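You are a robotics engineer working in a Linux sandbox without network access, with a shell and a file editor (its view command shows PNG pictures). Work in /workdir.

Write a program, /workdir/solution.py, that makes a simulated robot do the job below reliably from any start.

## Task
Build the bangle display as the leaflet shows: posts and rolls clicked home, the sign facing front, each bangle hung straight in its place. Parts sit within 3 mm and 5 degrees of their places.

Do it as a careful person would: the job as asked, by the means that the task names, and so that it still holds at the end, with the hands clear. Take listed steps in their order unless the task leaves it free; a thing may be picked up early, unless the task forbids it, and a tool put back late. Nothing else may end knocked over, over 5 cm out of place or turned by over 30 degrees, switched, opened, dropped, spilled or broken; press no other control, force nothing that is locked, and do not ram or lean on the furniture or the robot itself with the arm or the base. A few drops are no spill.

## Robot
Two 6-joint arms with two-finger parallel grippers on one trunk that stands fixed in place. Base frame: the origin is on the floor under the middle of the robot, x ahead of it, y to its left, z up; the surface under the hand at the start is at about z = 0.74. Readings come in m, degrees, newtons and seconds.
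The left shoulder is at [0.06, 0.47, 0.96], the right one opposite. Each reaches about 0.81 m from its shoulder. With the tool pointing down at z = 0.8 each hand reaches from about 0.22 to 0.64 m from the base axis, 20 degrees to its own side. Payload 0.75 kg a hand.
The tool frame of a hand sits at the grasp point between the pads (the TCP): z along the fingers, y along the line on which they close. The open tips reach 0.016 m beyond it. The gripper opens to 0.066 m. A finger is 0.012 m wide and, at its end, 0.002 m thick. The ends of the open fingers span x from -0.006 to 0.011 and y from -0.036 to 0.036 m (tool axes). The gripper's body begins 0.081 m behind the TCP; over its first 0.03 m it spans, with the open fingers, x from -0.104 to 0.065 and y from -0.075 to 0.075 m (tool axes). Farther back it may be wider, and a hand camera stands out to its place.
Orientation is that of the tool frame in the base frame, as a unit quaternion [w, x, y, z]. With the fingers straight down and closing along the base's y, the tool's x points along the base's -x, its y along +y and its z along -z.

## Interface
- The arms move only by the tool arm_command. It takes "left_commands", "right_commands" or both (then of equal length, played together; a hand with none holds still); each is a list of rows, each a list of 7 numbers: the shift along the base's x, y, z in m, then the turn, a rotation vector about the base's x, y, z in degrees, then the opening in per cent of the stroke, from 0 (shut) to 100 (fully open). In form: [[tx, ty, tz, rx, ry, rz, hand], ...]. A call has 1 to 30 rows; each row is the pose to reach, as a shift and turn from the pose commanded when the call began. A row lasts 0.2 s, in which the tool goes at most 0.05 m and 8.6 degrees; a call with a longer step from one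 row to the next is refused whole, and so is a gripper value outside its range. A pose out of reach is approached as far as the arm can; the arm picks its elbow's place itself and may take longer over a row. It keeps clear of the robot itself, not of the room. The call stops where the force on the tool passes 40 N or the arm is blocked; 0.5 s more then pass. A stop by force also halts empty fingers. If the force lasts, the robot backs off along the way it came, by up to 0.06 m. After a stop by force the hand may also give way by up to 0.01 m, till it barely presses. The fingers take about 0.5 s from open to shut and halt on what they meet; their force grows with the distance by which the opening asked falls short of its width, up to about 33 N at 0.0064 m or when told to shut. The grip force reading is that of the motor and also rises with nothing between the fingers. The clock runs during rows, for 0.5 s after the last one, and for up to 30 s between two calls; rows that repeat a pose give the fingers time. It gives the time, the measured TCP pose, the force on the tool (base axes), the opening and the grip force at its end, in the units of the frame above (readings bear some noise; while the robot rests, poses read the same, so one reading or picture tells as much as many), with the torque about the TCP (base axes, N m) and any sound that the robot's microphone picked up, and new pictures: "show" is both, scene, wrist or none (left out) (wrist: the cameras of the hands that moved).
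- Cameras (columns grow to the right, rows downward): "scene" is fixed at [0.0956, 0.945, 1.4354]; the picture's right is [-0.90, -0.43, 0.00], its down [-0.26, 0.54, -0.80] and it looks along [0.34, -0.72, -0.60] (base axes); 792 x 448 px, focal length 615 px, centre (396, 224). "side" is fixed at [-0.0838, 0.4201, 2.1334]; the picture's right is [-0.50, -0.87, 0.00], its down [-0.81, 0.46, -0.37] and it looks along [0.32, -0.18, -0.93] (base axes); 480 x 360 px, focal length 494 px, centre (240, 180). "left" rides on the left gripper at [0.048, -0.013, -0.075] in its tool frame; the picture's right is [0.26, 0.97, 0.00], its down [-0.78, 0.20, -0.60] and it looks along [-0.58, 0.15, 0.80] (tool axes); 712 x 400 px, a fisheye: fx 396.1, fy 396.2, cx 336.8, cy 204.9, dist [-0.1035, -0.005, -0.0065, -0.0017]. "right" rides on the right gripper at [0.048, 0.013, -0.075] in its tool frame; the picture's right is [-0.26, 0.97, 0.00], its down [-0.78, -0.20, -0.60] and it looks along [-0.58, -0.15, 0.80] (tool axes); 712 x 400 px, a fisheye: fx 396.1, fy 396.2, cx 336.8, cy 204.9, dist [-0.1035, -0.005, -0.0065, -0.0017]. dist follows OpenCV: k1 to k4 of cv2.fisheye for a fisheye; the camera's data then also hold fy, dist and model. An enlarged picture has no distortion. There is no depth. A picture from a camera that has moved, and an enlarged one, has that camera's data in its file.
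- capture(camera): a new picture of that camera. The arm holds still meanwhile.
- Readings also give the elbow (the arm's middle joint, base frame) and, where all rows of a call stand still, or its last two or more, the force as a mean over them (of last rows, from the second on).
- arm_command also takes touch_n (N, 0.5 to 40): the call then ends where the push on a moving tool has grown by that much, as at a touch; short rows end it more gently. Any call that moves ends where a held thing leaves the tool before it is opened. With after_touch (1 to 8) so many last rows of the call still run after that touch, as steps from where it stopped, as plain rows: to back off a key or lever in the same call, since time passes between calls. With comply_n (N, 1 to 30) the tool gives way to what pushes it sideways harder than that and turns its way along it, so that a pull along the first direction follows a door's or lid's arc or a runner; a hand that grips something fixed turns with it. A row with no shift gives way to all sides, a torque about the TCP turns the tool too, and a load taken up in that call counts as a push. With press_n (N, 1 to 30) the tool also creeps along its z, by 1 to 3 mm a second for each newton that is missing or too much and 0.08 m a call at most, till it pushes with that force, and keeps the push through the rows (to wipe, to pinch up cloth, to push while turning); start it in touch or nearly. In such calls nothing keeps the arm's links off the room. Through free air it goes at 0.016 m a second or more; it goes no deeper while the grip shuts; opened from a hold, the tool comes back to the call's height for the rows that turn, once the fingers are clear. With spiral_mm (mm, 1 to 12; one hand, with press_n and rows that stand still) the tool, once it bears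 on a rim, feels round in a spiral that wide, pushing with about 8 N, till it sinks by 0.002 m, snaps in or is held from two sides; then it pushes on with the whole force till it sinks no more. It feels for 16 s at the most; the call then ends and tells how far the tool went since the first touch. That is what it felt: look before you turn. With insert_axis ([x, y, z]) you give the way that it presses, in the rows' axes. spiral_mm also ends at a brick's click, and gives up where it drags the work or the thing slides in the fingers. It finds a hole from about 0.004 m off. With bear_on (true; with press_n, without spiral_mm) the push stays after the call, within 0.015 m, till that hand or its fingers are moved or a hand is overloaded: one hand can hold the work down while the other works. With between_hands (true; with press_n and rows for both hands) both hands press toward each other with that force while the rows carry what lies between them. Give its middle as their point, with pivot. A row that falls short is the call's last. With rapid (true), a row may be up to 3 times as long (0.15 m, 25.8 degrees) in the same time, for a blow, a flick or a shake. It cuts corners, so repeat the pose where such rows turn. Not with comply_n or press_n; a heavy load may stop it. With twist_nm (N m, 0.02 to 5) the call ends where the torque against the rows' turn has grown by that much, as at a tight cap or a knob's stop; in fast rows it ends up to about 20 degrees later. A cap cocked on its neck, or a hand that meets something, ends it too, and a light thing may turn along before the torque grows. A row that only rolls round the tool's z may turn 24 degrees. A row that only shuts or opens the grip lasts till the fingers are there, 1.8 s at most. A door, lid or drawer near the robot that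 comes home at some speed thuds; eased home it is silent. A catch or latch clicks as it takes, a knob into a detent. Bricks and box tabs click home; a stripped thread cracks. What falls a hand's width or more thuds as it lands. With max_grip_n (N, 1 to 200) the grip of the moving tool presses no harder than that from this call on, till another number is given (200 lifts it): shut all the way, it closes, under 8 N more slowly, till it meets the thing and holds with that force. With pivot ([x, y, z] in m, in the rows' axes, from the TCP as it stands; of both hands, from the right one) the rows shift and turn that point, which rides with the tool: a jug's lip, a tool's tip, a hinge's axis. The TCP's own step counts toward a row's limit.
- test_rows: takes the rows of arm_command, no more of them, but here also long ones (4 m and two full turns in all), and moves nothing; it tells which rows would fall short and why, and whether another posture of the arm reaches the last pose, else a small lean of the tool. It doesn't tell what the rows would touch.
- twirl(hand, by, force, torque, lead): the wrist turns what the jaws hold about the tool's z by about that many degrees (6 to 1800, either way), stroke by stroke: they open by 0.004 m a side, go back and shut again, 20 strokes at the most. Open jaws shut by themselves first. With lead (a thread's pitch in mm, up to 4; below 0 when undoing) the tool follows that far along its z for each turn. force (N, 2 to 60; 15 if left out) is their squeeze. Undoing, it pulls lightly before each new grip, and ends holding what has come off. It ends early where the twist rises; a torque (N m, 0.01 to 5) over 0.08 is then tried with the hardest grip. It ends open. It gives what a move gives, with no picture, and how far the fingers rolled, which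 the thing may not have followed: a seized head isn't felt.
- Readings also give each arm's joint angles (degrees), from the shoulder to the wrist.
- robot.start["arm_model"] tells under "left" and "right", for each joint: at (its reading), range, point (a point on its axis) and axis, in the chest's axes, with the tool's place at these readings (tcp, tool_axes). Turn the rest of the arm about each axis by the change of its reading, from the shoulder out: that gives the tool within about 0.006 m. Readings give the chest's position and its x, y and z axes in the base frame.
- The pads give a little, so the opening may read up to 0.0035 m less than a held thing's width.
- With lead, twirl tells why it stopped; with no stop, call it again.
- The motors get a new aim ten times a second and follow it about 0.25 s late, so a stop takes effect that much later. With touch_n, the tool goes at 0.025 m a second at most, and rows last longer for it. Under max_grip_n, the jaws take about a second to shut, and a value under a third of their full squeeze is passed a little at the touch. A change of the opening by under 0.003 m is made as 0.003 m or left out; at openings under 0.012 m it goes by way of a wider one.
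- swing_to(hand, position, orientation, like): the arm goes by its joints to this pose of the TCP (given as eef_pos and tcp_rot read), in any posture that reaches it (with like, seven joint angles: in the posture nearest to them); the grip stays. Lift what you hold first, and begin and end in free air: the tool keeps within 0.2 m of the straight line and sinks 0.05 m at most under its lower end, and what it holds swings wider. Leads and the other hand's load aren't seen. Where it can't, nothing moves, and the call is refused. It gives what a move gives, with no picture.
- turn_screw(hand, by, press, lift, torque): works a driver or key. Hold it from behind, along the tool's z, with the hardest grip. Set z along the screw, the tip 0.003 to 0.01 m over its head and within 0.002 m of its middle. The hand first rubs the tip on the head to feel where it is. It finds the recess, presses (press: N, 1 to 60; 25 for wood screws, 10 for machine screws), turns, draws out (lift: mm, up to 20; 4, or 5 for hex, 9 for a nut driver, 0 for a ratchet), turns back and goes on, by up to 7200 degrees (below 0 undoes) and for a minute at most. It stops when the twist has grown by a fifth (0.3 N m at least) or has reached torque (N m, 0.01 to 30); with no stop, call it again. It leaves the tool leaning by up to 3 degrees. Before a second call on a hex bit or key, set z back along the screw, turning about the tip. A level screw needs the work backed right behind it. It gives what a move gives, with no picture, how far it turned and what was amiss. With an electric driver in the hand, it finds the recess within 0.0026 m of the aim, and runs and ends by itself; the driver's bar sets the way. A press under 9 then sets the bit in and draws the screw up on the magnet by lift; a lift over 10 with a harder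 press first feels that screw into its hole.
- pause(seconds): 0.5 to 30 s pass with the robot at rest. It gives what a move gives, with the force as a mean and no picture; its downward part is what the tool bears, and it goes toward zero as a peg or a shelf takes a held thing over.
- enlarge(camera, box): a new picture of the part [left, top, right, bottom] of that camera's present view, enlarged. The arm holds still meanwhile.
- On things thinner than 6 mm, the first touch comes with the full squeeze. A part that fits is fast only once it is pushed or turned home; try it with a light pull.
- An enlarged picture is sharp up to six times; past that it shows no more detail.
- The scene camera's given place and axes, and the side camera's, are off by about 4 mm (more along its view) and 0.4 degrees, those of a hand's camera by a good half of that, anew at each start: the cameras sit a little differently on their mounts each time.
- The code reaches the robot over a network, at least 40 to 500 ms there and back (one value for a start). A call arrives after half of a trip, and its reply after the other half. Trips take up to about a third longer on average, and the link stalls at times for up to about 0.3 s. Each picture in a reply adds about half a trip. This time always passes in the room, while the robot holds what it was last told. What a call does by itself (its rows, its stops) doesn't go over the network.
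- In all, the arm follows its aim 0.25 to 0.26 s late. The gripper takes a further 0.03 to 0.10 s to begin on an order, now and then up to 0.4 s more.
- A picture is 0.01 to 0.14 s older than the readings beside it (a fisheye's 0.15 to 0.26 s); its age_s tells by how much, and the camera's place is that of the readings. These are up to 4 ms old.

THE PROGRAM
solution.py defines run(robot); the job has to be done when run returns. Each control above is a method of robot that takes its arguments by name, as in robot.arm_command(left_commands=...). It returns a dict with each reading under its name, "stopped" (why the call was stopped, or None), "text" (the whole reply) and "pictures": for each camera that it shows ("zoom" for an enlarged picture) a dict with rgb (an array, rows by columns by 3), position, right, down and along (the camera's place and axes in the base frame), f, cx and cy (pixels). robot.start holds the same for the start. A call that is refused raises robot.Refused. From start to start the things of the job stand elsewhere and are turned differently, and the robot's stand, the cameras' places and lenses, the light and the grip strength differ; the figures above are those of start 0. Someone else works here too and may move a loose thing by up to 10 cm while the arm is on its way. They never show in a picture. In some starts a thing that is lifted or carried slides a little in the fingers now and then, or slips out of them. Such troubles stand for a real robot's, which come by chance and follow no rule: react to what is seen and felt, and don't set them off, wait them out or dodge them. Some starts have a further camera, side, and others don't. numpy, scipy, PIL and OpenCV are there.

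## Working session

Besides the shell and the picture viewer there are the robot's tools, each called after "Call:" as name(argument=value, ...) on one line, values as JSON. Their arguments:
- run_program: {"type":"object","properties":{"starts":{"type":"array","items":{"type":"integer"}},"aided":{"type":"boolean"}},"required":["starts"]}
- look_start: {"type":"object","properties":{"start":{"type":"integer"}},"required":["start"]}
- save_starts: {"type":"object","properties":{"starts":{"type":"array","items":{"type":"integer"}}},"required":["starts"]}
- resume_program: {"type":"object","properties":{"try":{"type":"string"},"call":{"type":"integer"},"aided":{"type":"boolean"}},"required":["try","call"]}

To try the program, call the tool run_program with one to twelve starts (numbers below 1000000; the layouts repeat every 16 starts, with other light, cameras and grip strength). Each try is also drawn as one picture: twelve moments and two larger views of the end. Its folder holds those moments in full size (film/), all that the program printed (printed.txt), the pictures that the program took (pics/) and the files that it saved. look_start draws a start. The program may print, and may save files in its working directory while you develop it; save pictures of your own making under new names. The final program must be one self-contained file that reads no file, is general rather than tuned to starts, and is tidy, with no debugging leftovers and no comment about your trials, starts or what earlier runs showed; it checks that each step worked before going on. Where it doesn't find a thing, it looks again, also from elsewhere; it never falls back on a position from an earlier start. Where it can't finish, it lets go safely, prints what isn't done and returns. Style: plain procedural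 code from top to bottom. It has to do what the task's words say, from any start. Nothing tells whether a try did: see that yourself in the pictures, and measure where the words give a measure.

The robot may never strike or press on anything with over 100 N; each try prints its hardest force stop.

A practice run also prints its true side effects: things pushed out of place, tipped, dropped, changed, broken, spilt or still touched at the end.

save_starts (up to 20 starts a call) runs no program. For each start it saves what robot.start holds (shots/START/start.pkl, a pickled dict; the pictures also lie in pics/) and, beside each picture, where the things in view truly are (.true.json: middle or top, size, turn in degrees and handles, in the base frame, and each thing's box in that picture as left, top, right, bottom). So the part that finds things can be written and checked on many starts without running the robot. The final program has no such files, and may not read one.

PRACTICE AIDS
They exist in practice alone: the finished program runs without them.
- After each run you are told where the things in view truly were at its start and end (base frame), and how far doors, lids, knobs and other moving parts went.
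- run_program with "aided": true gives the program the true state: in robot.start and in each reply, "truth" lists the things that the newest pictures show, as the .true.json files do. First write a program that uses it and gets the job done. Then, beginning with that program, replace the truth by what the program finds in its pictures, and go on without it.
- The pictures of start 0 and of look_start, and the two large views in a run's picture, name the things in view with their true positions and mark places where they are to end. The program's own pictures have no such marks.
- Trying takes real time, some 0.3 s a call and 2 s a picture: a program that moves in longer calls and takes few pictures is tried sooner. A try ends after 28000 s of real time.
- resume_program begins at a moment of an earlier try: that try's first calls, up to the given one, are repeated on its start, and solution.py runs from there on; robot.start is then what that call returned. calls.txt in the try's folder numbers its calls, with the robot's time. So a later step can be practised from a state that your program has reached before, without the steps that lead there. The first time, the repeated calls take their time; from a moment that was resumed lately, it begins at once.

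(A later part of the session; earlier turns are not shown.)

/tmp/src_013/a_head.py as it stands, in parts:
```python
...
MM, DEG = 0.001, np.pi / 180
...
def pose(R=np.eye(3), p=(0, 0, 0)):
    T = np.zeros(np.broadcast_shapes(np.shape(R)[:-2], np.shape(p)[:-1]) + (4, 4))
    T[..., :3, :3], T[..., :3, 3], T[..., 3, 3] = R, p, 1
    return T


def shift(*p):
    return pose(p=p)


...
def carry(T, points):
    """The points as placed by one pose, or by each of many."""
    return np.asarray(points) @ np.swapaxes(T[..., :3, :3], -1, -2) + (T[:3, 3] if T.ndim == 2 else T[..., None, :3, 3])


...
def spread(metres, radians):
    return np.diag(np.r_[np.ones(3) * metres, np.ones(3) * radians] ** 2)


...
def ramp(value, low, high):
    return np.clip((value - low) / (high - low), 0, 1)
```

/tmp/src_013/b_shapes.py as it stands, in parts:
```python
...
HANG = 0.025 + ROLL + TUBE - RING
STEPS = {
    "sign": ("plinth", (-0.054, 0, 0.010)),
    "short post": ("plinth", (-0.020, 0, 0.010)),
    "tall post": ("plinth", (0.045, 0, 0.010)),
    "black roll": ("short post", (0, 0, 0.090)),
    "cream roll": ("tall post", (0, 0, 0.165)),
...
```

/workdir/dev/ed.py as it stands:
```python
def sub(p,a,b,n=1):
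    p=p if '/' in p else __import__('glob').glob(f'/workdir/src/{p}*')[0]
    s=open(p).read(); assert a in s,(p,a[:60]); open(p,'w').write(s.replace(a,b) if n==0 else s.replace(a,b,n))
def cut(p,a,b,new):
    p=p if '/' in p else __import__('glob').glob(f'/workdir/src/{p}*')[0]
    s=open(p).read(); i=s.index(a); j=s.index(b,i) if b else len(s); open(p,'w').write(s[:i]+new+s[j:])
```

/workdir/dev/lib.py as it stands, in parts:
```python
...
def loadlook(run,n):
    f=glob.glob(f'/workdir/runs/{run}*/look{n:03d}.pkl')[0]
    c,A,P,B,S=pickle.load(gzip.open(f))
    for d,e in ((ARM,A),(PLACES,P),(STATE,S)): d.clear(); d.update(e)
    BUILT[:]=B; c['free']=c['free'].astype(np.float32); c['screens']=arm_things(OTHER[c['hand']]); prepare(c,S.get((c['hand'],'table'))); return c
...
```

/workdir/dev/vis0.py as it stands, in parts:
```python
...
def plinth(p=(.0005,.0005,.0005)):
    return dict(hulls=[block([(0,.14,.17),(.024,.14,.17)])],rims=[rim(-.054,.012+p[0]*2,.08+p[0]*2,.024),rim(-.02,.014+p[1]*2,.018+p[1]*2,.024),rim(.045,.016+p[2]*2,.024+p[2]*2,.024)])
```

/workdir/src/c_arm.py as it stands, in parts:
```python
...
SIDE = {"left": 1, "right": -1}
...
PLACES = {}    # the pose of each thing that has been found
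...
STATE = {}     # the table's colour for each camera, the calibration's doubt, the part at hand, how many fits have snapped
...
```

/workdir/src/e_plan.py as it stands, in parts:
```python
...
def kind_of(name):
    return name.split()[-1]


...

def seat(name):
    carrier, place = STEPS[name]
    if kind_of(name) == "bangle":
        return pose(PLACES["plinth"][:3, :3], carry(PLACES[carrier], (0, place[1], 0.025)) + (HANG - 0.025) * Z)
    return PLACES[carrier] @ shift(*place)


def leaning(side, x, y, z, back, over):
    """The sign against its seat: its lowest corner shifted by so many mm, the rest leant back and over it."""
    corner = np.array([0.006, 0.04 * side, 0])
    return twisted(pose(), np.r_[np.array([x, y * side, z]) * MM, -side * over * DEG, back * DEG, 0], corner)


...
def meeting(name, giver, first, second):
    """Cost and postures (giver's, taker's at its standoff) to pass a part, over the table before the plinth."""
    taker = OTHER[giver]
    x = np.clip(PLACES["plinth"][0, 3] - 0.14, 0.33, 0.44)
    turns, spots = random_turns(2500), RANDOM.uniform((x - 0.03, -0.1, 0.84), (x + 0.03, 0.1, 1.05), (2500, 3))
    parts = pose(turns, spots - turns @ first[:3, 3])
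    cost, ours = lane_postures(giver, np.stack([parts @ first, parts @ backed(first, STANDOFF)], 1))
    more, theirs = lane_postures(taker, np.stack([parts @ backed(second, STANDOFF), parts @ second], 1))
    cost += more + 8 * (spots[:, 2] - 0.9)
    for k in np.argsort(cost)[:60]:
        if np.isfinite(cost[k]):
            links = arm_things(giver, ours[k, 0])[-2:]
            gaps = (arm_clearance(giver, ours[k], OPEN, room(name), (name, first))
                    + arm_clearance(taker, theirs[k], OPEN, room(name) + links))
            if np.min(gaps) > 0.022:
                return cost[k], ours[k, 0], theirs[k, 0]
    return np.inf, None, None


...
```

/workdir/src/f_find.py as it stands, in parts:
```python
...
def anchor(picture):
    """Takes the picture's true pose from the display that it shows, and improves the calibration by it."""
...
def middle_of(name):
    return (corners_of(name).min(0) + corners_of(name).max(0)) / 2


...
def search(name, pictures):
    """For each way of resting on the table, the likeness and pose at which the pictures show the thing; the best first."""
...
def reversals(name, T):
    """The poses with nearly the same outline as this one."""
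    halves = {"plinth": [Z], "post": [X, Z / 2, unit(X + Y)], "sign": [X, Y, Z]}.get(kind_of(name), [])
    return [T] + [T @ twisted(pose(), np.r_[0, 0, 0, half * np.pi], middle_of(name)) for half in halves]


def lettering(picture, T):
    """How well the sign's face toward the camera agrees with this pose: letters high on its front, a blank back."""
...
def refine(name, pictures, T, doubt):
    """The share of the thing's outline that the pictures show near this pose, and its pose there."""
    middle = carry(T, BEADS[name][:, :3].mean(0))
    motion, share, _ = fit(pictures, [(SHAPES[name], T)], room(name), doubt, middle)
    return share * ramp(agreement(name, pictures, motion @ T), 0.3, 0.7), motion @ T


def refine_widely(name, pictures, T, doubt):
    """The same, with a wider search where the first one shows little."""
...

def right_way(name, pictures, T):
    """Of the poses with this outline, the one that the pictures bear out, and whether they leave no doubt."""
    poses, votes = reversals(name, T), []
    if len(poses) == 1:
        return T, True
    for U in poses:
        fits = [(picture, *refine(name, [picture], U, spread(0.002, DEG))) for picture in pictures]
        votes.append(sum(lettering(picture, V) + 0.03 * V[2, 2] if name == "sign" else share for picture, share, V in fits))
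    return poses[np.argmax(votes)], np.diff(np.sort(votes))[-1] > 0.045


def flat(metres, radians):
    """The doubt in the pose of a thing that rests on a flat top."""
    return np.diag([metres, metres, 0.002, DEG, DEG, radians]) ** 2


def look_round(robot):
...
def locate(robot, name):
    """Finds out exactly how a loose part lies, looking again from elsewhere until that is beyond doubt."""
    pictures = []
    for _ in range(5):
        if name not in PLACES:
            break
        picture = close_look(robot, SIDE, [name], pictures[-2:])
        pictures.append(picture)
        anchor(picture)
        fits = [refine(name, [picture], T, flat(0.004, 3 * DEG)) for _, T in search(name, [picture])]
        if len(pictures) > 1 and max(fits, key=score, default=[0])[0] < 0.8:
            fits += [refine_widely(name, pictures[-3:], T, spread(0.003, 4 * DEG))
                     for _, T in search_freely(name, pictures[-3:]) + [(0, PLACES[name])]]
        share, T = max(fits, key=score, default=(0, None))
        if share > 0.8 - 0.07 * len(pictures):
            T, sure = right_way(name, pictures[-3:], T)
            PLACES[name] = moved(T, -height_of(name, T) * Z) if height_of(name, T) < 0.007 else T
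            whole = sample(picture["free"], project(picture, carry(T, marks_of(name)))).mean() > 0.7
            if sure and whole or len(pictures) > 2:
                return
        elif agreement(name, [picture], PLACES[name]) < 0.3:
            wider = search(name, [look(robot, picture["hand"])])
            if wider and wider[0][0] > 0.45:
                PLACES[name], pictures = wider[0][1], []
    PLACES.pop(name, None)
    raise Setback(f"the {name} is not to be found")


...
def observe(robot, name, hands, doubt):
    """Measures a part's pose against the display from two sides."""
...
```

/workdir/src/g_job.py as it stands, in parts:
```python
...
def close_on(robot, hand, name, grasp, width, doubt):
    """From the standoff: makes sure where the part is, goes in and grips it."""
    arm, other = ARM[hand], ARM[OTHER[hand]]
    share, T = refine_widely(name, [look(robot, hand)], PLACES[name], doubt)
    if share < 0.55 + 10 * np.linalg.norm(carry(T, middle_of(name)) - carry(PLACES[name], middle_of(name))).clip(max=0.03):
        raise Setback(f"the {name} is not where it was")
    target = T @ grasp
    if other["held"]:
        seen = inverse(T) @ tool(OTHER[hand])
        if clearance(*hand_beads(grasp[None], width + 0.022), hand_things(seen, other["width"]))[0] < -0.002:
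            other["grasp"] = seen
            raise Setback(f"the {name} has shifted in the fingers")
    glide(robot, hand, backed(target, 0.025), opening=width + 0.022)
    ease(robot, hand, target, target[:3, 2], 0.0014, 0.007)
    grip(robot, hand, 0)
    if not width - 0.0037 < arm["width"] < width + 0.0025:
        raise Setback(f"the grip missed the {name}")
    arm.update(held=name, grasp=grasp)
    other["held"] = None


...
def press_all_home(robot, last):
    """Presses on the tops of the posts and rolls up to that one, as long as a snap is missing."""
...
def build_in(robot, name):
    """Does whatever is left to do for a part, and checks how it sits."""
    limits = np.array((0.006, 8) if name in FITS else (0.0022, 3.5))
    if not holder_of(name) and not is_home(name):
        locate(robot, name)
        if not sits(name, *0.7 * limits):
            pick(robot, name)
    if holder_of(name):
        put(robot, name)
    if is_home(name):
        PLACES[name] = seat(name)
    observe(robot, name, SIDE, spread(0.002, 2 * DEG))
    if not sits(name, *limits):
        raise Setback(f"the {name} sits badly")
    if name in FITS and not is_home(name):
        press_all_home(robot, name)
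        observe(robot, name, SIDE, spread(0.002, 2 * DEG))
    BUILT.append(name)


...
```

```bash
cd /workdir && cat > /tmp/e3.py <<'EOF'
exec(open('/workdir/dev/ed.py').read())
cut('e','def seat(name):','def leaning(','''def seat(name):
    """A part's place: on what carries it, and square to the plinth."""
    carrier, place = STEPS[name]
    drop = (0.025 - HANG) * Z * (kind_of(name) == "bangle")
    return pose(PLACES["plinth"][:3, :3], carry(PLACES[carrier], place + drop) - drop)


''')
sub('g','''        press_all_home(robot, name)
        observe(robot, name, SIDE''','''        press_all_home(robot, name)
        PLACES[name] = seat(name)
        observe(robot, name, SIDE''')
EOF
python3 /tmp/e3.py; grep -n SETBACK runs/018*/log.txt | sed 's/  */ /g'; awk '/build_in tall post/{p=1} /SETBACK/{if(p)exit} p' runs/018_start135/log.txt | grep -E "observed|bear|choice|pass_on|snap" | sed 's/  */ /g; s/\[ /[/g; s/ \]/]/g' | cut -c1-150
```

```text
runs/018_start135/log.txt:126:226 SETBACK the tall post does not go in
runs/018_start135/log.txt:222:377 SETBACK the blue bangle is not where it was
runs/018_start135/log.txt:253:434 SETBACK the orange bangle slipped out
runs/018_start139/log.txt:207:350 SETBACK the blue bangle is not where it was
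runs/018_start140/log.txt:104:161 SETBACK the tall post sits askew in the fingers
runs/018_start140/log.txt:318:553 SETBACK the pink bangle sits badly
runs/018_start141/log.txt:30: 35 SETBACK the sign slipped out
runs/018_start141/log.txt:48: 67 SETBACK the sign is not where it was
129 choice right z [-0.04 0.24 -0.97] y [0.99 0.15 -0.] at [-9. 0. 159.] [12. 43. 76. 12. 61. 87.]
149 observed tall post [3.38 -3.68 46.4]mm [-1.14 0.27 0.15]deg truth ([0.603, -0.002, 0.883], 90.0, 1)
156 observed tall post [0.91 0.31 49.17]mm [0.26 0.1 0.45]deg truth ([0.6, 0.0, 0.886], 89.0, 0)
164 observed tall post [0.3 -2.49 22.26]mm [-0.14 0.14 -0.62]deg truth ([0.599, -0.001, 0.859], 89.0, 0)
172 bear 1 8 part-seat [0.93 2.51 14.58]mm [0.76 -0.24 -0.]deg F[-0.9 2.4 5.3] w22.7
178 observed tall post [-0.48 -1.5 22.63]mm [-0.29 0.49 0.48]deg truth ([0.599, 0.0, 0.86], 90.0, 1)
187 bear 1 8 part-seat [2.88 1.41 17.04]mm [0.35 -0.48 -0.07]deg F[-5.9 -7.4 8.3] w22.7
194 observed tall post [-2.68 -1.29 20.4]mm [-0.07 1.35 0.31]deg truth ([0.598, 0.0, 0.857], 90.0, 1)
201 bear 1 8 part-seat [1.12 1.52 14.45]mm [0.83 -0.12 0.03]deg F[-0.6 0.3 4.7] w22.7
211 observed tall post [-4. -2.19 24.64]mm [-0.46 1.84 -0.05]deg truth ([0.598, 0.0, 0.862], 89.0, 2)
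213 bear 1 8 part-seat [-1.04 4.63 13.94]mm [1.2 0.24 -0.02]deg F[-4.2 -3.4 2.8] w22.7
220 observed tall post [0.04 -0.08 23.51]mm [-0.01 0.27 -0.13]deg truth ([0.6, 0.0, 0.86], 90.0, 0)
225 bear 1 8 part-seat [2.35 3.2 14.38]mm [0.5 -0.25 0.1]deg F[-6.2 -9.2 6.3] w22.7
```

```bash
cd /workdir && dev/lg 018_start135 164 201 "refine|anchor"; cat dev/rp.py; python3 dev/rp.py 018_start135 165 187 right | cut -c1-200
```

```text
164 observed tall post [0.3 -2.49 22.26]mm [-0.14 0.14 -0.62]deg truth ([0.599, -0.001, 0.859], 89.0, 0)
171 ease 7 [0.24 -0.05 1.4]mm [-0.02 -0.28 -0.26]deg trim [-0.03 -0.27 0.01 -0.34 0.11 0.23]
172 bear 1 8 part-seat [0.93 2.51 14.58]mm [0.76 -0.24 -0.]deg F[-0.9 2.4 5.3] w22.7
174 ease 1 [1.32 -0.44 -0.91]mm [-0.17 -0.38 0.34]deg trim [-0.03 -0.27 0.01 -0.34 0.11 0.23]
178 observed tall post [-0.48 -1.5 22.63]mm [-0.29 0.49 0.48]deg truth ([0.599, 0.0, 0.86], 90.0, 1)
186 ease 8 [-0.01 -0.19 0.78]mm [-0.05 -0.05 0.06]deg trim [-0.04 -0.15 -0.07 -0.09 0.03 -0.06]
187 bear 1 8 part-seat [2.88 1.41 17.04]mm [0.35 -0.48 -0.07]deg F[-5.9 -7.4 8.3] w22.7
189 ease 1 [1.26 0.6 1.18]mm [-0.03 -0.22 0.16]deg trim [-0.04 -0.15 -0.07 -0.09 0.03 -0.06]
194 observed tall post [-2.68 -1.29 20.4]mm [-0.07 1.35 0.31]deg truth ([0.598, 0.0, 0.857], 90.0, 1)
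200 ease 6 [0.59 -0.01 1.48]mm [-0.09 -0.15 -0.07]deg trim [-0.04 -0.09 -0.28 0.11 -0.06 -0.28]
201 bear 1 8 part-seat [1.12 1.52 14.45]mm [0.83 -0.12 0.03]deg F[-0.6 0.3 4.7] w22.7
import sys,glob,pickle,numpy as np
np.set_printoptions(suppress=True,linewidth=220,precision=3)
run=glob.glob(f'/workdir/runs/{sys.argv[1]}')[0]; a,b=int(sys.argv[2]),int(sys.argv[3]); h=sys.argv[4]; names=sys.argv[5].split(',') if len(sys.argv)>5 else []
for n,name,kw,r,A in pickle.load(open(run+'/replies.pkl','rb')):
    if a<=n<=b:
        k=[x for x in kw if x.endswith('commands')]
        print(n,name[:7],(k[0][0]+str(len(kw[k[0]]))) if k else '',f"t{r['time_s']:.0f}",np.array(r[h+'_eef_pos']),'F',np.array(r[h+'_contact_force']).round(),f"w{r[h+'_width']*1e3:.1f} g{r[h+'_grip_force']:.0f}",*[(t['centre'],t['yaw'],t['tilt']) for t in r.get('truth') or [] if any(x in t['name'] for x in names)])
165 arm_com r8 t518 [0.581 0.015 0.936] F [-1. -2.  1.] w22.7 g33
166 arm_com r8 t521 [0.582 0.014 0.933] F [-3. -4.  1.] w22.7 g33
167 arm_com r8 t523 [0.581 0.015 0.936] F [0. 1. 1.] w22.7 g33
168 arm_com r8 t526 [0.581 0.015 0.935] F [-0.  0.  2.] w22.7 g33
169 arm_com r8 t528 [0.581 0.014 0.93 ] F [-4. -4.  2.] w22.7 g32
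170 arm_com r9 t530 [0.581 0.015 0.931] F [-6. -7.  1.] w22.7 g33
171 arm_com r9 t533 [0.581 0.015 0.935] F [-3. -4.  2.] w22.7 g33
172 arm_com r9 t536 [0.581 0.016 0.929] F [-1.  2.  5.] w22.7 g33
173 arm_com r4 t537 [0.583 0.016 0.941] F [ 1.  0. -4.] w22.7 g33
174 arm_com r8 t540 [0.581 0.015 0.94 ] F [ 1.  5. -0.] w22.7 g33
176 arm_com l30 t550 [0.582 0.014 0.938] F [-0. -0.  0.] w22.7 g33
177 arm_com l20 t554 [0.582 0.014 0.938] F [-0. -0.  0.] w22.7 g34
179 arm_com r8 t558 [0.581 0.015 0.932] F [-5. -7.  1.] w22.7 g33
180 arm_com r9 t560 [0.582 0.015 0.938] F [-3. -2.  1.] w22.7 g33
181 arm_com r8 t563 [0.581 0.015 0.931] F [ 2.  2. -0.] w22.7 g33
182 arm_com r9 t565 [0.581 0.015 0.939] F [-2. -1.  1.] w22.7 g33
183 arm_com r8 t568 [0.581 0.015 0.936] F [-1. -0.  1.] w22.7 g33
184 arm_com r8 t570 [0.581 0.015 0.932] F [-4. -6.  1.] w22.7 g33
185 arm_com r9 t573 [0.581 0.015 0.936] F [-1. -0.  1.] w22.7 g34
186 arm_com r8 t575 [0.581 0.015 0.935] F [-3. -4.  2.] w22.7 g33
187 arm_com r9 t578 [0.583 0.015 0.932] F [-6. -7.  8.] w22.7 g33
```

```bash
cd /workdir && dev/lg 018_start135 366 400 "anchor|swing|go off"; echo; dev/lg 018_start139 338 375 "anchor|swing|go off"; echo; dev/lg 018_start140 140 200 "anchor|swing|go off|refine"
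```

```text
367 refine blue bangle 1 0.77 [0.31 0.38 0.04]mm [0.05 -0.14 -0.]deg o367_037
370 ease 2 [-0.07 0.35 0.87]mm [0.04 -0.1 0.1]deg trim [0. 0. 0. 0. 0. 0.]
371 grip left 0 -> 9.8 33.3
372 put blue bangle t=1110
372 pass_on blue bangle t=1110
377 refine blue bangle 1 0.56 [0.72 3.77 0.08]mm [-0.29 -0.32 -0.32]deg o377_038
377 SETBACK the blue bangle is not where it was
377 free_hands t=1130
379 build_in blue bangle t=1140
379 put blue bangle t=1140
379 pass_on blue bangle t=1140
384 refine blue bangle 1 0.65 [-0.26 0.67 -0.42]mm [-0.4 -0.05 -0.59]deg o384_039
387 ease 2 [-0.3 0.26 -1.84]mm [0.04 0.17 -0.27]deg trim [0. 0. 0. 0. 0. 0.]
388 grip right 0 -> 9.1 32.1
388 let_go left t=1170
389 grip left 26 -> 25.5 0.1
396 ease 1 [0.28 0.2 0.6]mm [-0.01 0.15 -0.12]deg trim [0. 0. 0. 0. 0. 0.]

340 refine blue bangle 1 0.79 [0.2 1.52 0.46]mm [0.2 -0.18 -0.]deg o340_033
343 ease 2 [-0.08 0.83 0.]mm [-0.15 -0.07 0.16]deg trim [0. 0. 0. 0. 0. 0.]
344 grip left 0 -> 8.8 33.3
345 put blue bangle t=958
345 pass_on blue bangle t=958
350 refine blue bangle 1 0.54 [-0.08 1.6 -0.84]mm [-0.31 -0.03 -0.22]deg o350_034
350 SETBACK the blue bangle is not where it was
350 free_hands t=978
352 build_in blue bangle t=988
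352 put blue bangle t=988
352 pass_on blue bangle t=988
356 refine blue bangle 1 0.83 [-2.07 0.23 0.25]mm [-0.49 -0.22 0.52]deg o356_035
360 ease 3 [-0.51 -0.51 -0.24]mm [0.1 0.1 -0.12]deg trim [-0.07 -0. 0.25 -0.05 0.11 -0.2]
361 grip right 0 -> 10.0 32.7
361 let_go left t=1011
362 grip left 25 -> 24.8 0.0
369 ease 1 [-0.2 -0.74 0.53]mm [0.01 -0. 0.]deg trim [0. 0. 0. 0. 0. 0.]
374 refine blue bangle 2 0.80 [-3.12 3.18 -0.25]mm [-3.1 0.02 3.56]deg o374_036
374 observed blue bangle [-1.73 -56.02 11.66]mm [-3.01 -0.24 3.49]deg truth ([0.586, -0.051, 0.861], -145.0, 93)
375 ease 1 [0.65 -0.46 0.82]mm [0.15 -0.18 -0.02]deg trim [0. 0. 0. 0. 0. 0.]

147 ease 3 [0.27 0.07 -0.03]mm [-0.18 0.09 -0.28]deg trim [-0.01 0.08 0.11 -0.11 -0.05 0.13]
148 grip left 0 -> 22.9 33.0
148 let_go right t=435
149 grip right 39 -> 38.9 0.0
156 ease 1 [-0.06 -0.82 -0.67]mm [-0.01 -0.13 0.02]deg trim [0. 0. 0. 0. 0. 0.]
161 observed tall post [1.99 1.4 225.71]mm [-179.83 0.95 2.38]deg truth ([0.649, 0.051, 0.88], 90.0, 178)
161 SETBACK the tall post sits askew in the fingers
161 free_hands t=486
163 build_in tall post t=496
163 put tall post t=496
163 set_down tall post t=496
168 ease 3 [0.22 -0.11 0.38]mm [0. 0.21 0.05]deg trim [0.05 -0.17 0.28 -0. -0.01 -0.06]
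168 let_go left t=515
169 grip left 39 -> 38.9 0.0
170 locate tall post t=520
173 located tall post [400. 284. 748.] err [-0. 1. 0.] z [-0.93 -0.36 -0.] o173_017
173 pick tall post t=524
173 choice left z [0.23 0.1 -0.97] y [-0.36 0.93 0.01] at [-10. 0. 151.] [-45. 17. 125. 23. 37. -85.]
180 ease 3 [0.77 -0.25 0.34]mm [-0.07 0.22 0.01]deg trim [0.11 -0.28 0.2 -0.1 -0.09 0.2]
181 grip left 0 -> 22.9 33.3
186 ease 1 [-0.32 0.16 -1.88]mm [0.24 0.09 0.08]deg trim [0. 0. 0. 0. 0. 0.]
191 observed tall post [7.64 1.4 45.16]mm [0.33 -2.54 0.36]deg truth ([0.653, 0.051, 0.882], -90.0, 3)
192 ease 1 [-0.41 -0.41 -1.32]mm [0.1 -0.13 -0.07]deg trim [0. 0. 0. 0. 0. 0.]
197 observed tall post [-0.47 1.68 44.64]mm [0.22 0.2 -0.44]deg truth ([0.649, 0.052, 0.882], -91.0, 0)
198 ease 1 [0.03 -0.19 -0.32]mm [-0.09 -0.02 0.3]deg trim [0. 0. 0. 0. 0. 0.]
```

```bash
cd /workdir && dev/lg 018_start140 528 600 "anchor|swing|go off"; echo; dev/lg 018_start141 25 100 "anchor|swing|go off"
```

```text
528 ease 1 [-0.28 -0.34 1.13]mm [-0.2 -0.44 -0.13]deg trim [0. 0. 0. 0. 0. 0.]
532 refine pink bangle 2 0.91 [0.22 0.35 0.11]mm [-0.16 0. 0.49]deg o532_056
532 observed pink bangle [1.73 59.04 12.47]mm [-0.32 -0.61 0.63]deg truth ([0.652, 0.157, 0.936], -180.0, 90)
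535 ease 1 [-0.05 0.4 2.08]mm [-0.26 -0.38 -0.16]deg trim [0. 0. 0. 0. 0. 0.]
539 refine pink bangle 2 0.90 [0.01 0.1 0.17]mm [0.29 -0. 0.22]deg o539_057
539 observed pink bangle [1.01 0.8 8.58]mm [-0.13 -0.65 0.01]deg truth ([0.652, 0.099, 0.932], -180.0, 90)
543 ease 4 [0.89 1.39 0.8]mm [-0.09 -0.25 0.24]deg trim [-0.01 0.03 -0.05 -0.15 0.31 -0.]
543 let_go left t=1573
544 grip left 26 -> 25.6 0.0
553 refine pink bangle 2 0.90 [0.39 2.31 0.74]mm [-0.4 0. 0.79]deg o553_058
553 observed pink bangle [0.41 2.28 0.74]mm [-0.4 0. 0.79]deg truth ([0.651, 0.1, 0.925], -179.0, 90)
553 SETBACK the pink bangle sits badly
553 free_hands t=1602
557 survey t=1620
574 found pink bangle [649. 100. 925.] [-2. 0. 0.]
574 build_in pink bangle t=1657
574 locate pink bangle t=1657
579 refine pink bangle 2 0.99 [2.13 -1.18 1.49]mm [2.97 0.02 -0.82]deg o579_059
579 refine pink bangle 2 0.50 [1.28 -2.15 -0.18]mm [12.14 6.12 4.67]deg o579_060
579 refine pink bangle 2 0.50 [1.4 -0.6 -0.18]mm [7.21 -1.21 4.19]deg o579_061
579 refine pink bangle 2 0.99 [0.21 -0.25 -0.14]mm [0.24 0. 0.21]deg o579_062
579 located pink bangle [649. 100. 925.] err [-2. -0. -0.] z [0.95 0.01 -0.3] o579_063
579 pick pink bangle t=1674
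579 choice left z [0.87 -0.49 -0.04] y [0.49 0.87 -0.03] at [-8. -6. -43.] [-35. 36. 103. -9. -45. 4.]
583 refine pink bangle 1 0.78 [-1. 0.68 -0.47]mm [-0.08 -0. -0.05]deg o583_064
588 ease 4 [-0.43 -0.04 0.87]mm [-0.08 0.04 -0.21]deg trim [0.01 0.06 -0.13 -0.04 0.15 -0.03]
589 grip left 0 -> 9.7 32.9
592 put pink bangle t=1710
595 ease 2 [0.83 0.2 -0.89]mm [0.03 0.03 -0.04]deg trim [0.08 0.08 -0.05 0.03 0.32 -0.12]

 28 refine sign 1 0.99 [1.41 2.05 3.1]mm [-1.67 0.93 0.34]deg o028_002
 31 ease 2 [-0.71 0.44 -1.03]mm [0.04 0.32 0.29]deg trim [0. 0. 0. 0. 0. 0.]
 32 grip left 0 -> 10.8 33.3
 33 put sign t=89
 35 >> arm_command stopped in row 7 (left hand): the held thing left the tool; the commanded pose is now the measured one []
 35 SETBACK the sign slipped out
 35 free_hands t=97
 39 survey t=109
 57 found sign [451. 50. 779.] [5. 1. -5.]
 57 build_in sign t=149
 57 locate sign t=149
 62 refine sign 2 0.63 [1.98 -0.2 -0.28]mm [-0.72 -3.54 2.06]deg o062_003
 62 refine sign 2 0.64 [-3.11 3.39 7.03]mm [-10.68 -8.92 4.2]deg o062_004
 62 refine sign 2 0.64 [-0.15 -1.26 1.2]mm [0.84 2.06 1.]deg o062_005
 62 refine sign 2 0.27 [-5.33 -1.6 -9.69]mm [-12.21 18.33 -4.58]deg o062_006
 62 located sign [430. 58. 760.] err [-16. 9. -24.] z [-0. -0. -1.] o062_007
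 62 pick sign t=165
 62 drag sign t=165
 67 refine sign 1 0.41 [17.16 -5.18 3.54]mm [0.52 0.57 0.37]deg o067_008
 67 SETBACK the sign is not where it was
 67 free_hands t=186
 69 survey t=195
 86 found sign [455. 48. 784.] [9. -1. 0.]
 86 build_in sign t=235
 86 locate sign t=235
 90 refine sign 2 0.83 [-0.04 -1.77 0.35]mm [-1.3 -2.18 -1.64]deg o090_009
 90 refine sign 2 0.83 [-0.04 0. -0.89]mm [0.16 -2.41 -2.06]deg o090_010
 90 refine sign 2 0.83 [-1.63 0.65 0.21]mm [-2.55 -4.66 -3.31]deg o090_011
 90 refine sign 2 0.19 [-3.2 0.19 -1.39]mm [7.74 0.93 -2.2]deg o090_012
 90 located sign [451. 50. 783.] err [5. 1. -1.] z [-0.01 0. 1.] o090_013
 90 pick sign t=249
 90 choice left z [-0.01 -0.47 -0.88] y [1. -0.04 0.01] at [0. 2. 41.] [-39. 38. 81. -29. 49. 75.]
 94 refine sign 1 0.90 [1.95 0.91 3.52]mm [-0.01 1. 0.43]deg o094_014
 97 ease 2 [0.06 -0.31 -0.08]mm [0.22 -0.14 -0.13]deg trim [0. 0. 0. 0. 0. 0.]
 98 grip left 0 -> 10.9 32.4
 99 put sign t=277
```

```bash
cd /workdir && cat dev/ov.py; python3 - <<'EOF'
import cv2,glob,numpy as np
fs=[glob.glob(p)[0] for p in ('runs/018_start135/o377_038*','runs/018_start139/o350_034*','runs/018_start141/o062_007*','runs/018_start141/o090_013*')]
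ims=[cv2.imread(f) for f in fs]
ims=[cv2.resize(i,(int(i.shape[1]*400/i.shape[0]),400)) for i in ims]
top=np.hstack(ims[:2]); bot=np.hstack(ims[2:]); bot=np.pad(bot,((0,0),(0,top.shape[1]-bot.shape[1]),(0,0)))
cv2.imwrite('/tmp/a.png',np.vstack([top,bot]))
EOF
```

```text
import sys,glob,cv2,numpy as np
ims=[cv2.imread(glob.glob(f'/workdir/runs/{sys.argv[1]}/o{t}*.jpg')[-1]) for t in sys.argv[2:]]
ims=[cv2.resize(i,None,fx=min(712/i.shape[1]*(2 if i.shape[1]>1000 else 1),1),fy=min(712/i.shape[1]*(2 if i.shape[1]>1000 else 1),1),interpolation=cv2.INTER_AREA) for i in ims]
rows=[];cur=[]
for i in ims:
    if sum(c.shape[1] for c in cur)+i.shape[1]>1440: rows.append(cur);cur=[]
    cur.append(i)
rows.append(cur); out=[]
for r in rows:
    h=max(i.shape[0] for i in r); im=np.hstack([np.pad(i,((0,h-i.shape[0]),(0,0),(0,0))) for i in r]); out.append(np.pad(im,((0,0),(0,1440-im.shape[1]),(0,0))))
cv2.imwrite('/tmp/a.png',np.vstack(out))
```

View /tmp/a.png

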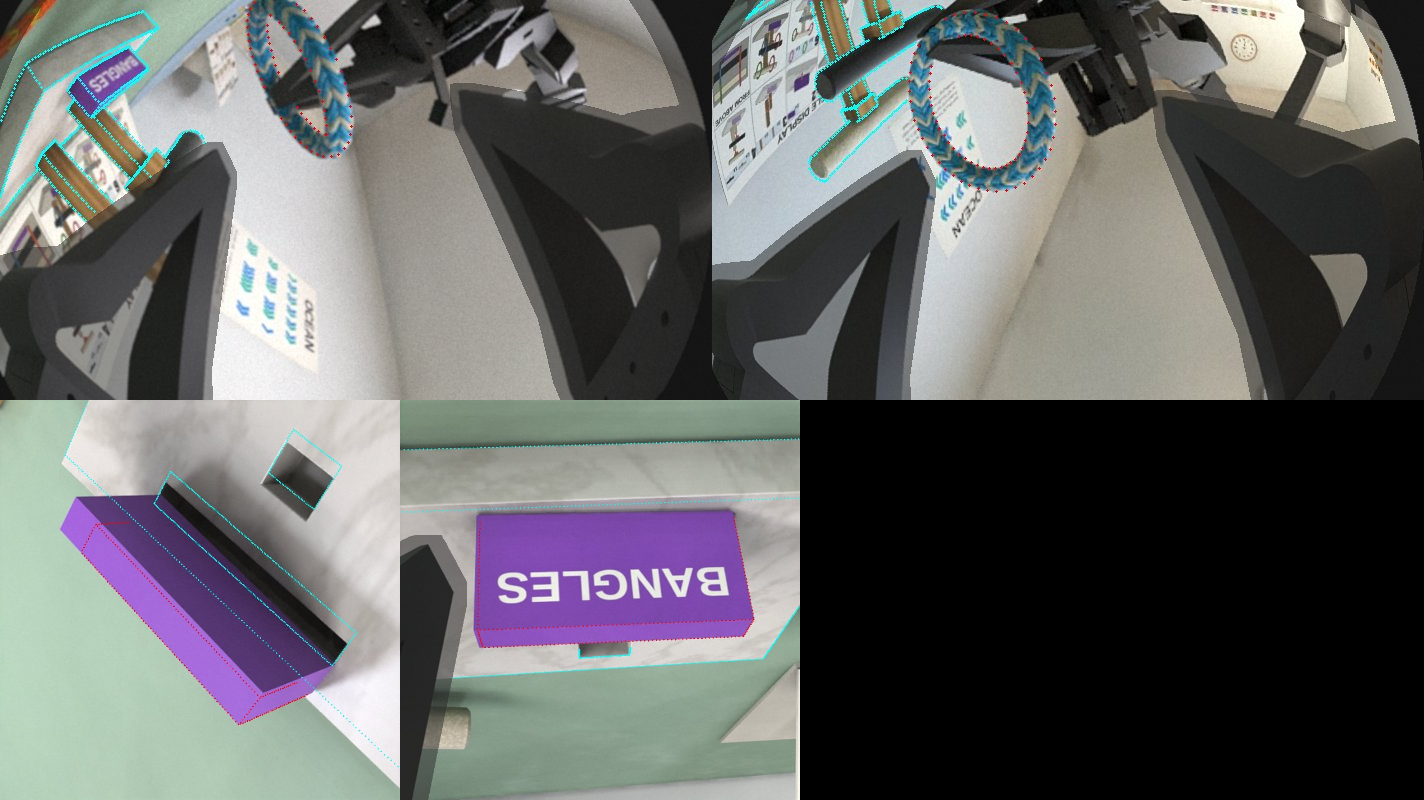

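```bash
cd /workdir && dev/lg 018_start140 120 147 "swing|go off|ease"; ls runs/018_start140/look1[23]*; python3 - <<'EOF'
exec(open('dev/lib.py').read())
import re
fs=sorted(glob.glob('runs/018_start140/look1[23]*.pkl'))
for f in fs:
    n=int(f[-7:-4]); c=loadlook('018_start140',n)
    if STATE['part']!='tall post' or 'dist' in c: continue
    for m,T in search('tall post',[c]):
        s,T=refine('tall post',[c],T,flat(.004,3*DEG)); print(n,round(m,2),round(s,2),T[:3,2],[round(refine('tall post',[c],U,spread(.002,DEG))[0],2) for U in reversals('tall post',T)])
EOF
```

```text
120 grip left 33 -> 32.9 0.2
128 refine short post 2 0.89 [1.94 -0.28 0.62]mm [0.07 -0.01 1.]deg o128_012
128 observed short post [-0.18 0.28 0.62]mm [0.07 -0.01 1.15]deg truth ([0.584, 0.051, 0.8], 91.0, 0)
128 build_in tall post t=378
128 locate tall post t=378
130 anchor right True 0.62 [0.52 0.07 -0.01]mm [-0.07 -0.06 0.06]deg 
130 located tall post [525. -196. 748.] err [-4. 8. 0.] z [-0.14 0.99 -0.] o130_013
130 pick tall post t=382
130 choice right z [0. -0. -1.] y [-0.99 -0.14 -0.] at [-8. 0. 113.] [34. 49. 62. -2. 66. -66.]
133 refine tall post 1 0.84 [-0.11 -0.43 0.84]mm [0.14 0.09 -0.03]deg o133_014
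137 grip right 0 -> 22.9 33.3
138 put tall post t=404
138 pass_on tall post t=404
143 refine tall post 1 0.73 [5.43 -0.16 0.92]mm [1.14 0.22 -0.22]deg o143_015
runs/018_start140/look126.pkl
runs/018_start140/look128.pkl
runs/018_start140/look130.pkl
runs/018_start140/look133.pkl
130 0.83 0.98 [ 0.14 -0.99  0.  ] [np.float64(0.98), np.float64(0.85), np.float64(0.69), np.float64(0.66)]
130 0.83 0.65 [ 0.14 -0.99  0.  ] [np.float64(0.66), np.float64(0.64), np.float64(0.98), np.float64(0.84)]
```

```bash
cd /workdir && cat > /tmp/e4.py <<'EOF'
exec(open('/workdir/dev/ed.py').read())
cut('f','def right_way(','def flat(','''def right_way(name, pictures, T):
    """Of the poses with this outline, the one that the pictures bear out, and whether they leave no doubt."""
    poses, votes, doubt = reversals(name, T), [], spread(0.002, DEG)
    if len(poses) == 1:
        return T, True
    if kind_of(name) == "post":
        doubt[:3, :3] += np.outer(T[:3, 2], T[:3, 2]) * 0.007 ** 2
    for U in poses:
        fits = [(picture, *refine(name, [picture], U, doubt)) for picture in pictures]
        votes.append(sum(lettering(picture, V) + 0.03 * V[2, 2] if name == "sign" else share
                         for picture, share, V in fits))
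    best = np.argmax(votes)
    return refine(name, pictures, poses[best], doubt)[1] if best else T, np.diff(np.sort(votes))[-1] > 0.045


''')
sub('f','''            fits += [refine_widely(name, pictures[-3:], T, spread(0.003, 4 * DEG))
''','''            fits = [(0.9 * share, T) for share, T in fits]
            fits += [refine_widely(name, pictures[-3:], T, spread(0.003, 4 * DEG))
''')
sub('g','if share < 0.55 + 10 * np.linalg.norm(carry(T, middle_of(name)) - carry(PLACES[name], middle_of(name))).clip(max=0.03):','if share < np.interp(np.linalg.norm((T - PLACES[name])[:3] @ [*middle_of(name), 1]), (0, 0.025), (0.45, 0.8)):')
sub('e','''    cost += more + 8 * (spots[:, 2] - 0.9)
''','''    looking_up = ramp(turns[:, 2] @ second[:3, :3] @ (-0.33, 0, 0.94), -0.5, 0.2)
    cost += more + 8 * (spots[:, 2] - 0.9) + 1.5 * looking_up
''')
EOF
python3 /tmp/e4.py
cat > dev/flip_test.py <<'EOF'
exec(open('dev/lib.py').read())
import re,collections
C=collections.Counter()
for d in sorted(glob.glob(f'runs/{sys.argv[1]}')):
    for l in open(d+'/log.txt'):
        m=re.match(r'\s*(\d+)\s+located (\w+ post) .*err \[(.*?)\] z \[(.*?)\]',l)
        if not m: continue
        n,name=int(m[1]),m[2]; c=loadlook(d[5:],n); anchor(c)
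        H=[refine(name,[c],T,flat(.004,3*DEG)) for _,T in search(name,[c])]
        if not H: continue
        s,T=max(H,key=score); T,sure=right_way(name,[c],T); out=[]
        for k,dz in ((0,0),(1,8),(1,-8),(1,0),(2,0),(3,8)):
            U=refine(name,[c],reversals(name,T)[k]@shift(0,0,dz*MM),flat(.002,DEG))[1]
            V,su=right_way(name,[c],U); ok=V[:3,2]@T[:3,2]>.9 and abs(V[:3,0]@T[:3,0])>.9
            out.append(('ok' if ok else 'BAD')+('!' if su else '?')); C[out[-1]]+=1
        if set(out)!={'ok!'}: print(d[-3:],n,name,round(s,2),out)
print(C)
EOF
time python3 dev/flip_test.py '018_*'
```

```text
133 62 short post 0.89 ['ok!', 'ok!', 'ok!', 'ok!', 'ok?', 'ok!']
Counter({'ok!': 149, 'ok?': 1})
real	0m57.322s
user	1m53.144s
sys	0m0.139s
```

View /workdir/runs/018_start144/film.png

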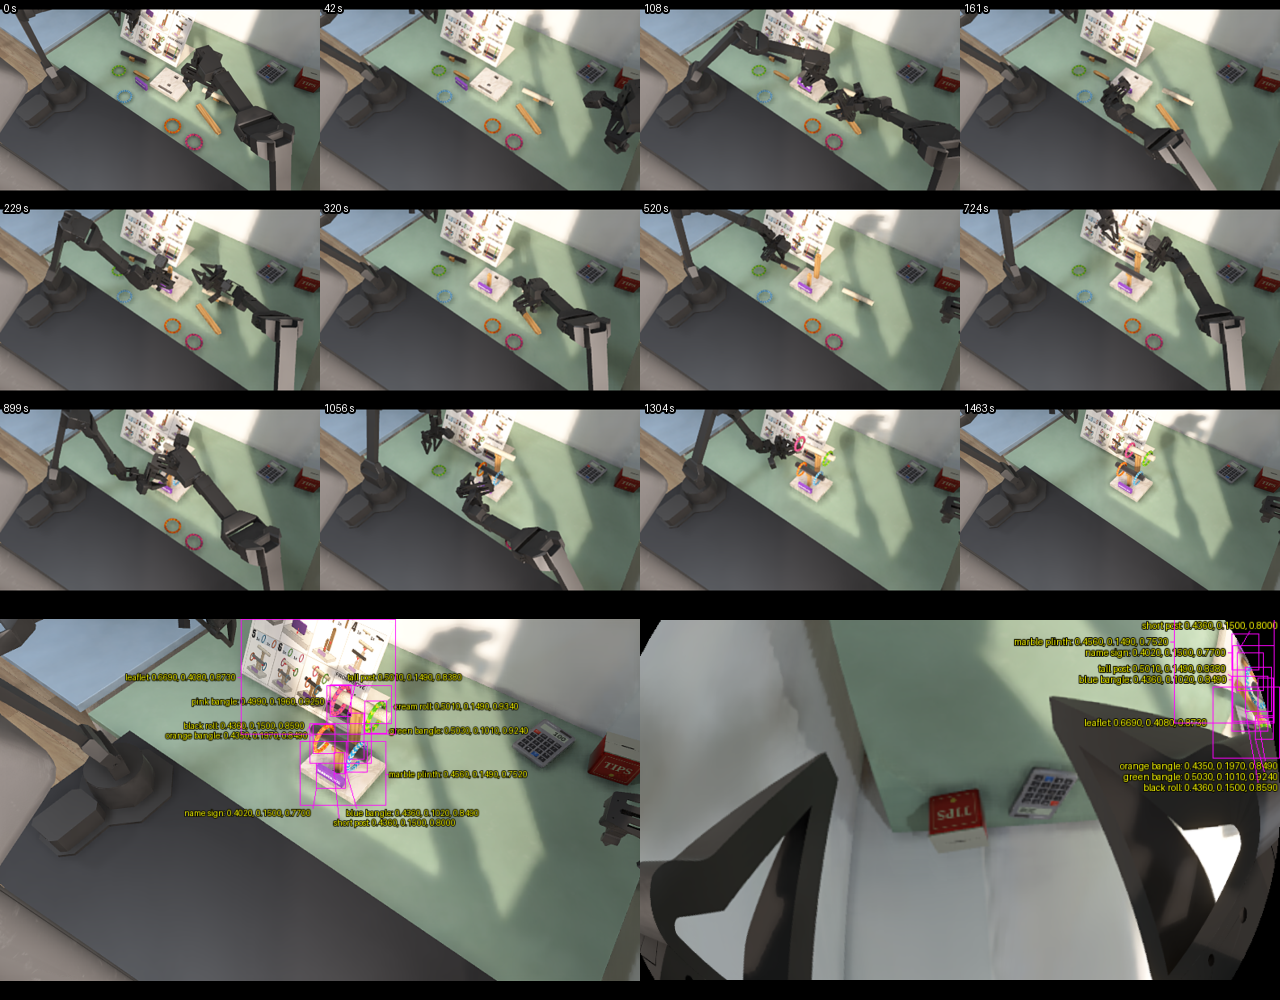

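```bash
cd /workdir && ls dev pics | head -60; ls runs | head -20; find . -iname "*leaf*" | head
```

```text
dev:
an1.py
an10.py
an11.py
an12.py
an13.py
an14.py
an15.py
an16.py
an17.py
an2.py
an3.py
an4.py
an5.py
an6.py
an7.py
an8.py
an9.py
ed.py
ex1.py
ex2.py
ex3.py
ex4.py
exlib.py
fin.py
flip_test.py
hooks.py
kin0.py
lg
lib.py
low_test.py
mk
ov.py
plan_test.py
rect.py
res
rp.py
slips.py
src_v1
t1.py
t2.py
t3.py
t4.py
tr.py
vis0.py
yaw.py

pics:
002_start0
003_start1
003_start10
003_start11
003_start12
003_start13
003_start15
003_start16
003_start2
003_start3
003_start4
003_start7
003_start8
004_start0
004_start2
004_start6
004_start8
005_start3
005_start4
006_start2
```

```bash
cd /workdir && cat dev/rect.py | head -40; ls runs/002_start0/pics runs/003_start1/pics | head -40; ls /tmp/*.png /tmp/*.jpg 2>/dev/null | head -20
```

```text
import numpy as np,cv2
from PIL import Image
def L(s,k): return np.array(Image.open(f'runs/004_start{s}/pics/{k:03d}_zoom.png').convert('RGB'))
from scipy.ndimage import map_coordinates
def refine(im,P):
    g=im.astype(float).mean(2); lines=[]
    for i in range(4):
        a,b=P[i],P[(i+1)%4]; d=(b-a)/np.linalg.norm(b-a); n=np.array([-d[1],d[0]]); pts=[]
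        for t in np.linspace(.08,.92,40):
            p=a+t*(b-a); s=np.arange(-3,3.01,.1); q=p+s[:,None]*n
            v=map_coordinates(g,[q[:,1],q[:,0]],order=3); pts.append(p+s[np.argmin(v)]*n)
        vx,vy,x0,y0=cv2.fitLine(np.float32(pts),cv2.DIST_HUBER,0.3,.01,.01).ravel(); lines.append(np.cross([x0,y0,1],[x0+vx,y0+vy,1]))
    Q=[np.cross(lines[i-1],lines[i]) for i in range(4)]
    return np.array([q[:2]/q[2] for q in Q])
outs=[]
for s,P in [(0,[(248,211),(431,41),(558,254),(387,433)]),(6,[(1106-792,506-448),(1345-792,602-448),(1259-792,855-448),(1030-792,752-448)]),(8,[(346,503-448),(549,655-448),(423,885-448),(232,723-448)])]:
    im=L(s,8); P=refine(im,np.array(P,float))
    k=4
    D=np.array([(-85,-70),(85,-70),(85,70),(-85,70)])*k+[400,360]
    H=cv2.getPerspectiveTransform(np.float32(P),np.float32(D))
    o=cv2.warpPerspective(im,H,(800,720),flags=cv2.INTER_CUBIC); outs.append(o)
    g=o.astype(float).mean(2)
    from scipy.signal import find_peaks
    for y in [-58+0,-42,-15,10,53+0]:
        v=g[360+y*k-6:360+y*k+6].mean(0); pk,_=find_peaks(-v,prominence=10); print(s,'row',y,np.round((pk-400)/k,1))
    for x in [0,-65,65]:
        v=g[:,400+x*k-20:400+x*k+20].mean(1); pk,_=find_peaks(-v,prominence=6); print(s,'col',x,np.round((pk-360)/k,1))
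Image.fromarray(np.hstack(outs[:2])).save('/tmp/a.png')
runs/002_start0/pics:
000_left.json
000_left.png
000_right.json
000_right.png
000_scene.json
000_scene.png
000_side.json
000_side.png
001_zoom.json
001_zoom.png
002_zoom.json
002_zoom.png
003_zoom.json
003_zoom.png
004_zoom.json
004_zoom.png
005_zoom.json
005_zoom.png
006_zoom.json
006_zoom.png
007_zoom.json
007_zoom.png
008_zoom.json
008_zoom.png
009_zoom.json
009_zoom.png
010_zoom.json
010_zoom.png

runs/003_start1/pics:
000_left.json
000_left.png
000_right.json
000_right.png
000_scene.json
000_scene.png
000_side.json
000_side.png
001_zoom.json
/tmp/a.png
/tmp/b.png
/tmp/m0.png
/tmp/m1.png
/tmp/m2.png
/tmp/m3.png
```

```bash
cd /workdir && python3 dev/rect.py | head -8; python3 - <<'EOF'
import cv2,numpy as np,glob
a=cv2.imread('/tmp/a.png'); 
fs=sorted(glob.glob('/workdir/runs/004_start0/pics/00[1-8]_zoom.png')); ims=[cv2.resize(cv2.imread(f),(400,226),interpolation=cv2.INTER_AREA) for f in fs]
t=np.vstack([np.hstack(ims[:4]),np.hstack(ims[4:8])])
cv2.imwrite('/tmp/a.png',np.vstack([a,t]))
EOF
```

```text
0 row -58 [-95.5 -93.  -90.5 -85.  -78.2 -50.2 -43.8  44.   50.5  78.5  85.   91.
  93.8]
0 row -42 [-95.5 -93.  -87.5 -85.  -80.2 -78.2 -59.5 -50.2 -44.  -39.2  44.2  50.5
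  67.5  78.2  80.5  85.   88.5  93.8]
0 row -15 [-95.5 -93.  -85.  -50.2 -44.   34.5  44.2  50.2  85.   90.8  93.8]
0 row 10 [-95.5 -93.  -87.8 -85.  -79.8 -77.  -49.2  42.2  45.2  76.8  79.2  85.
  93.8]
0 row 53 [-95.5 -93.  -88.5 -85.  -65.2 -50.2 -44.  -40.2  40.2  44.   50.2  85.
```

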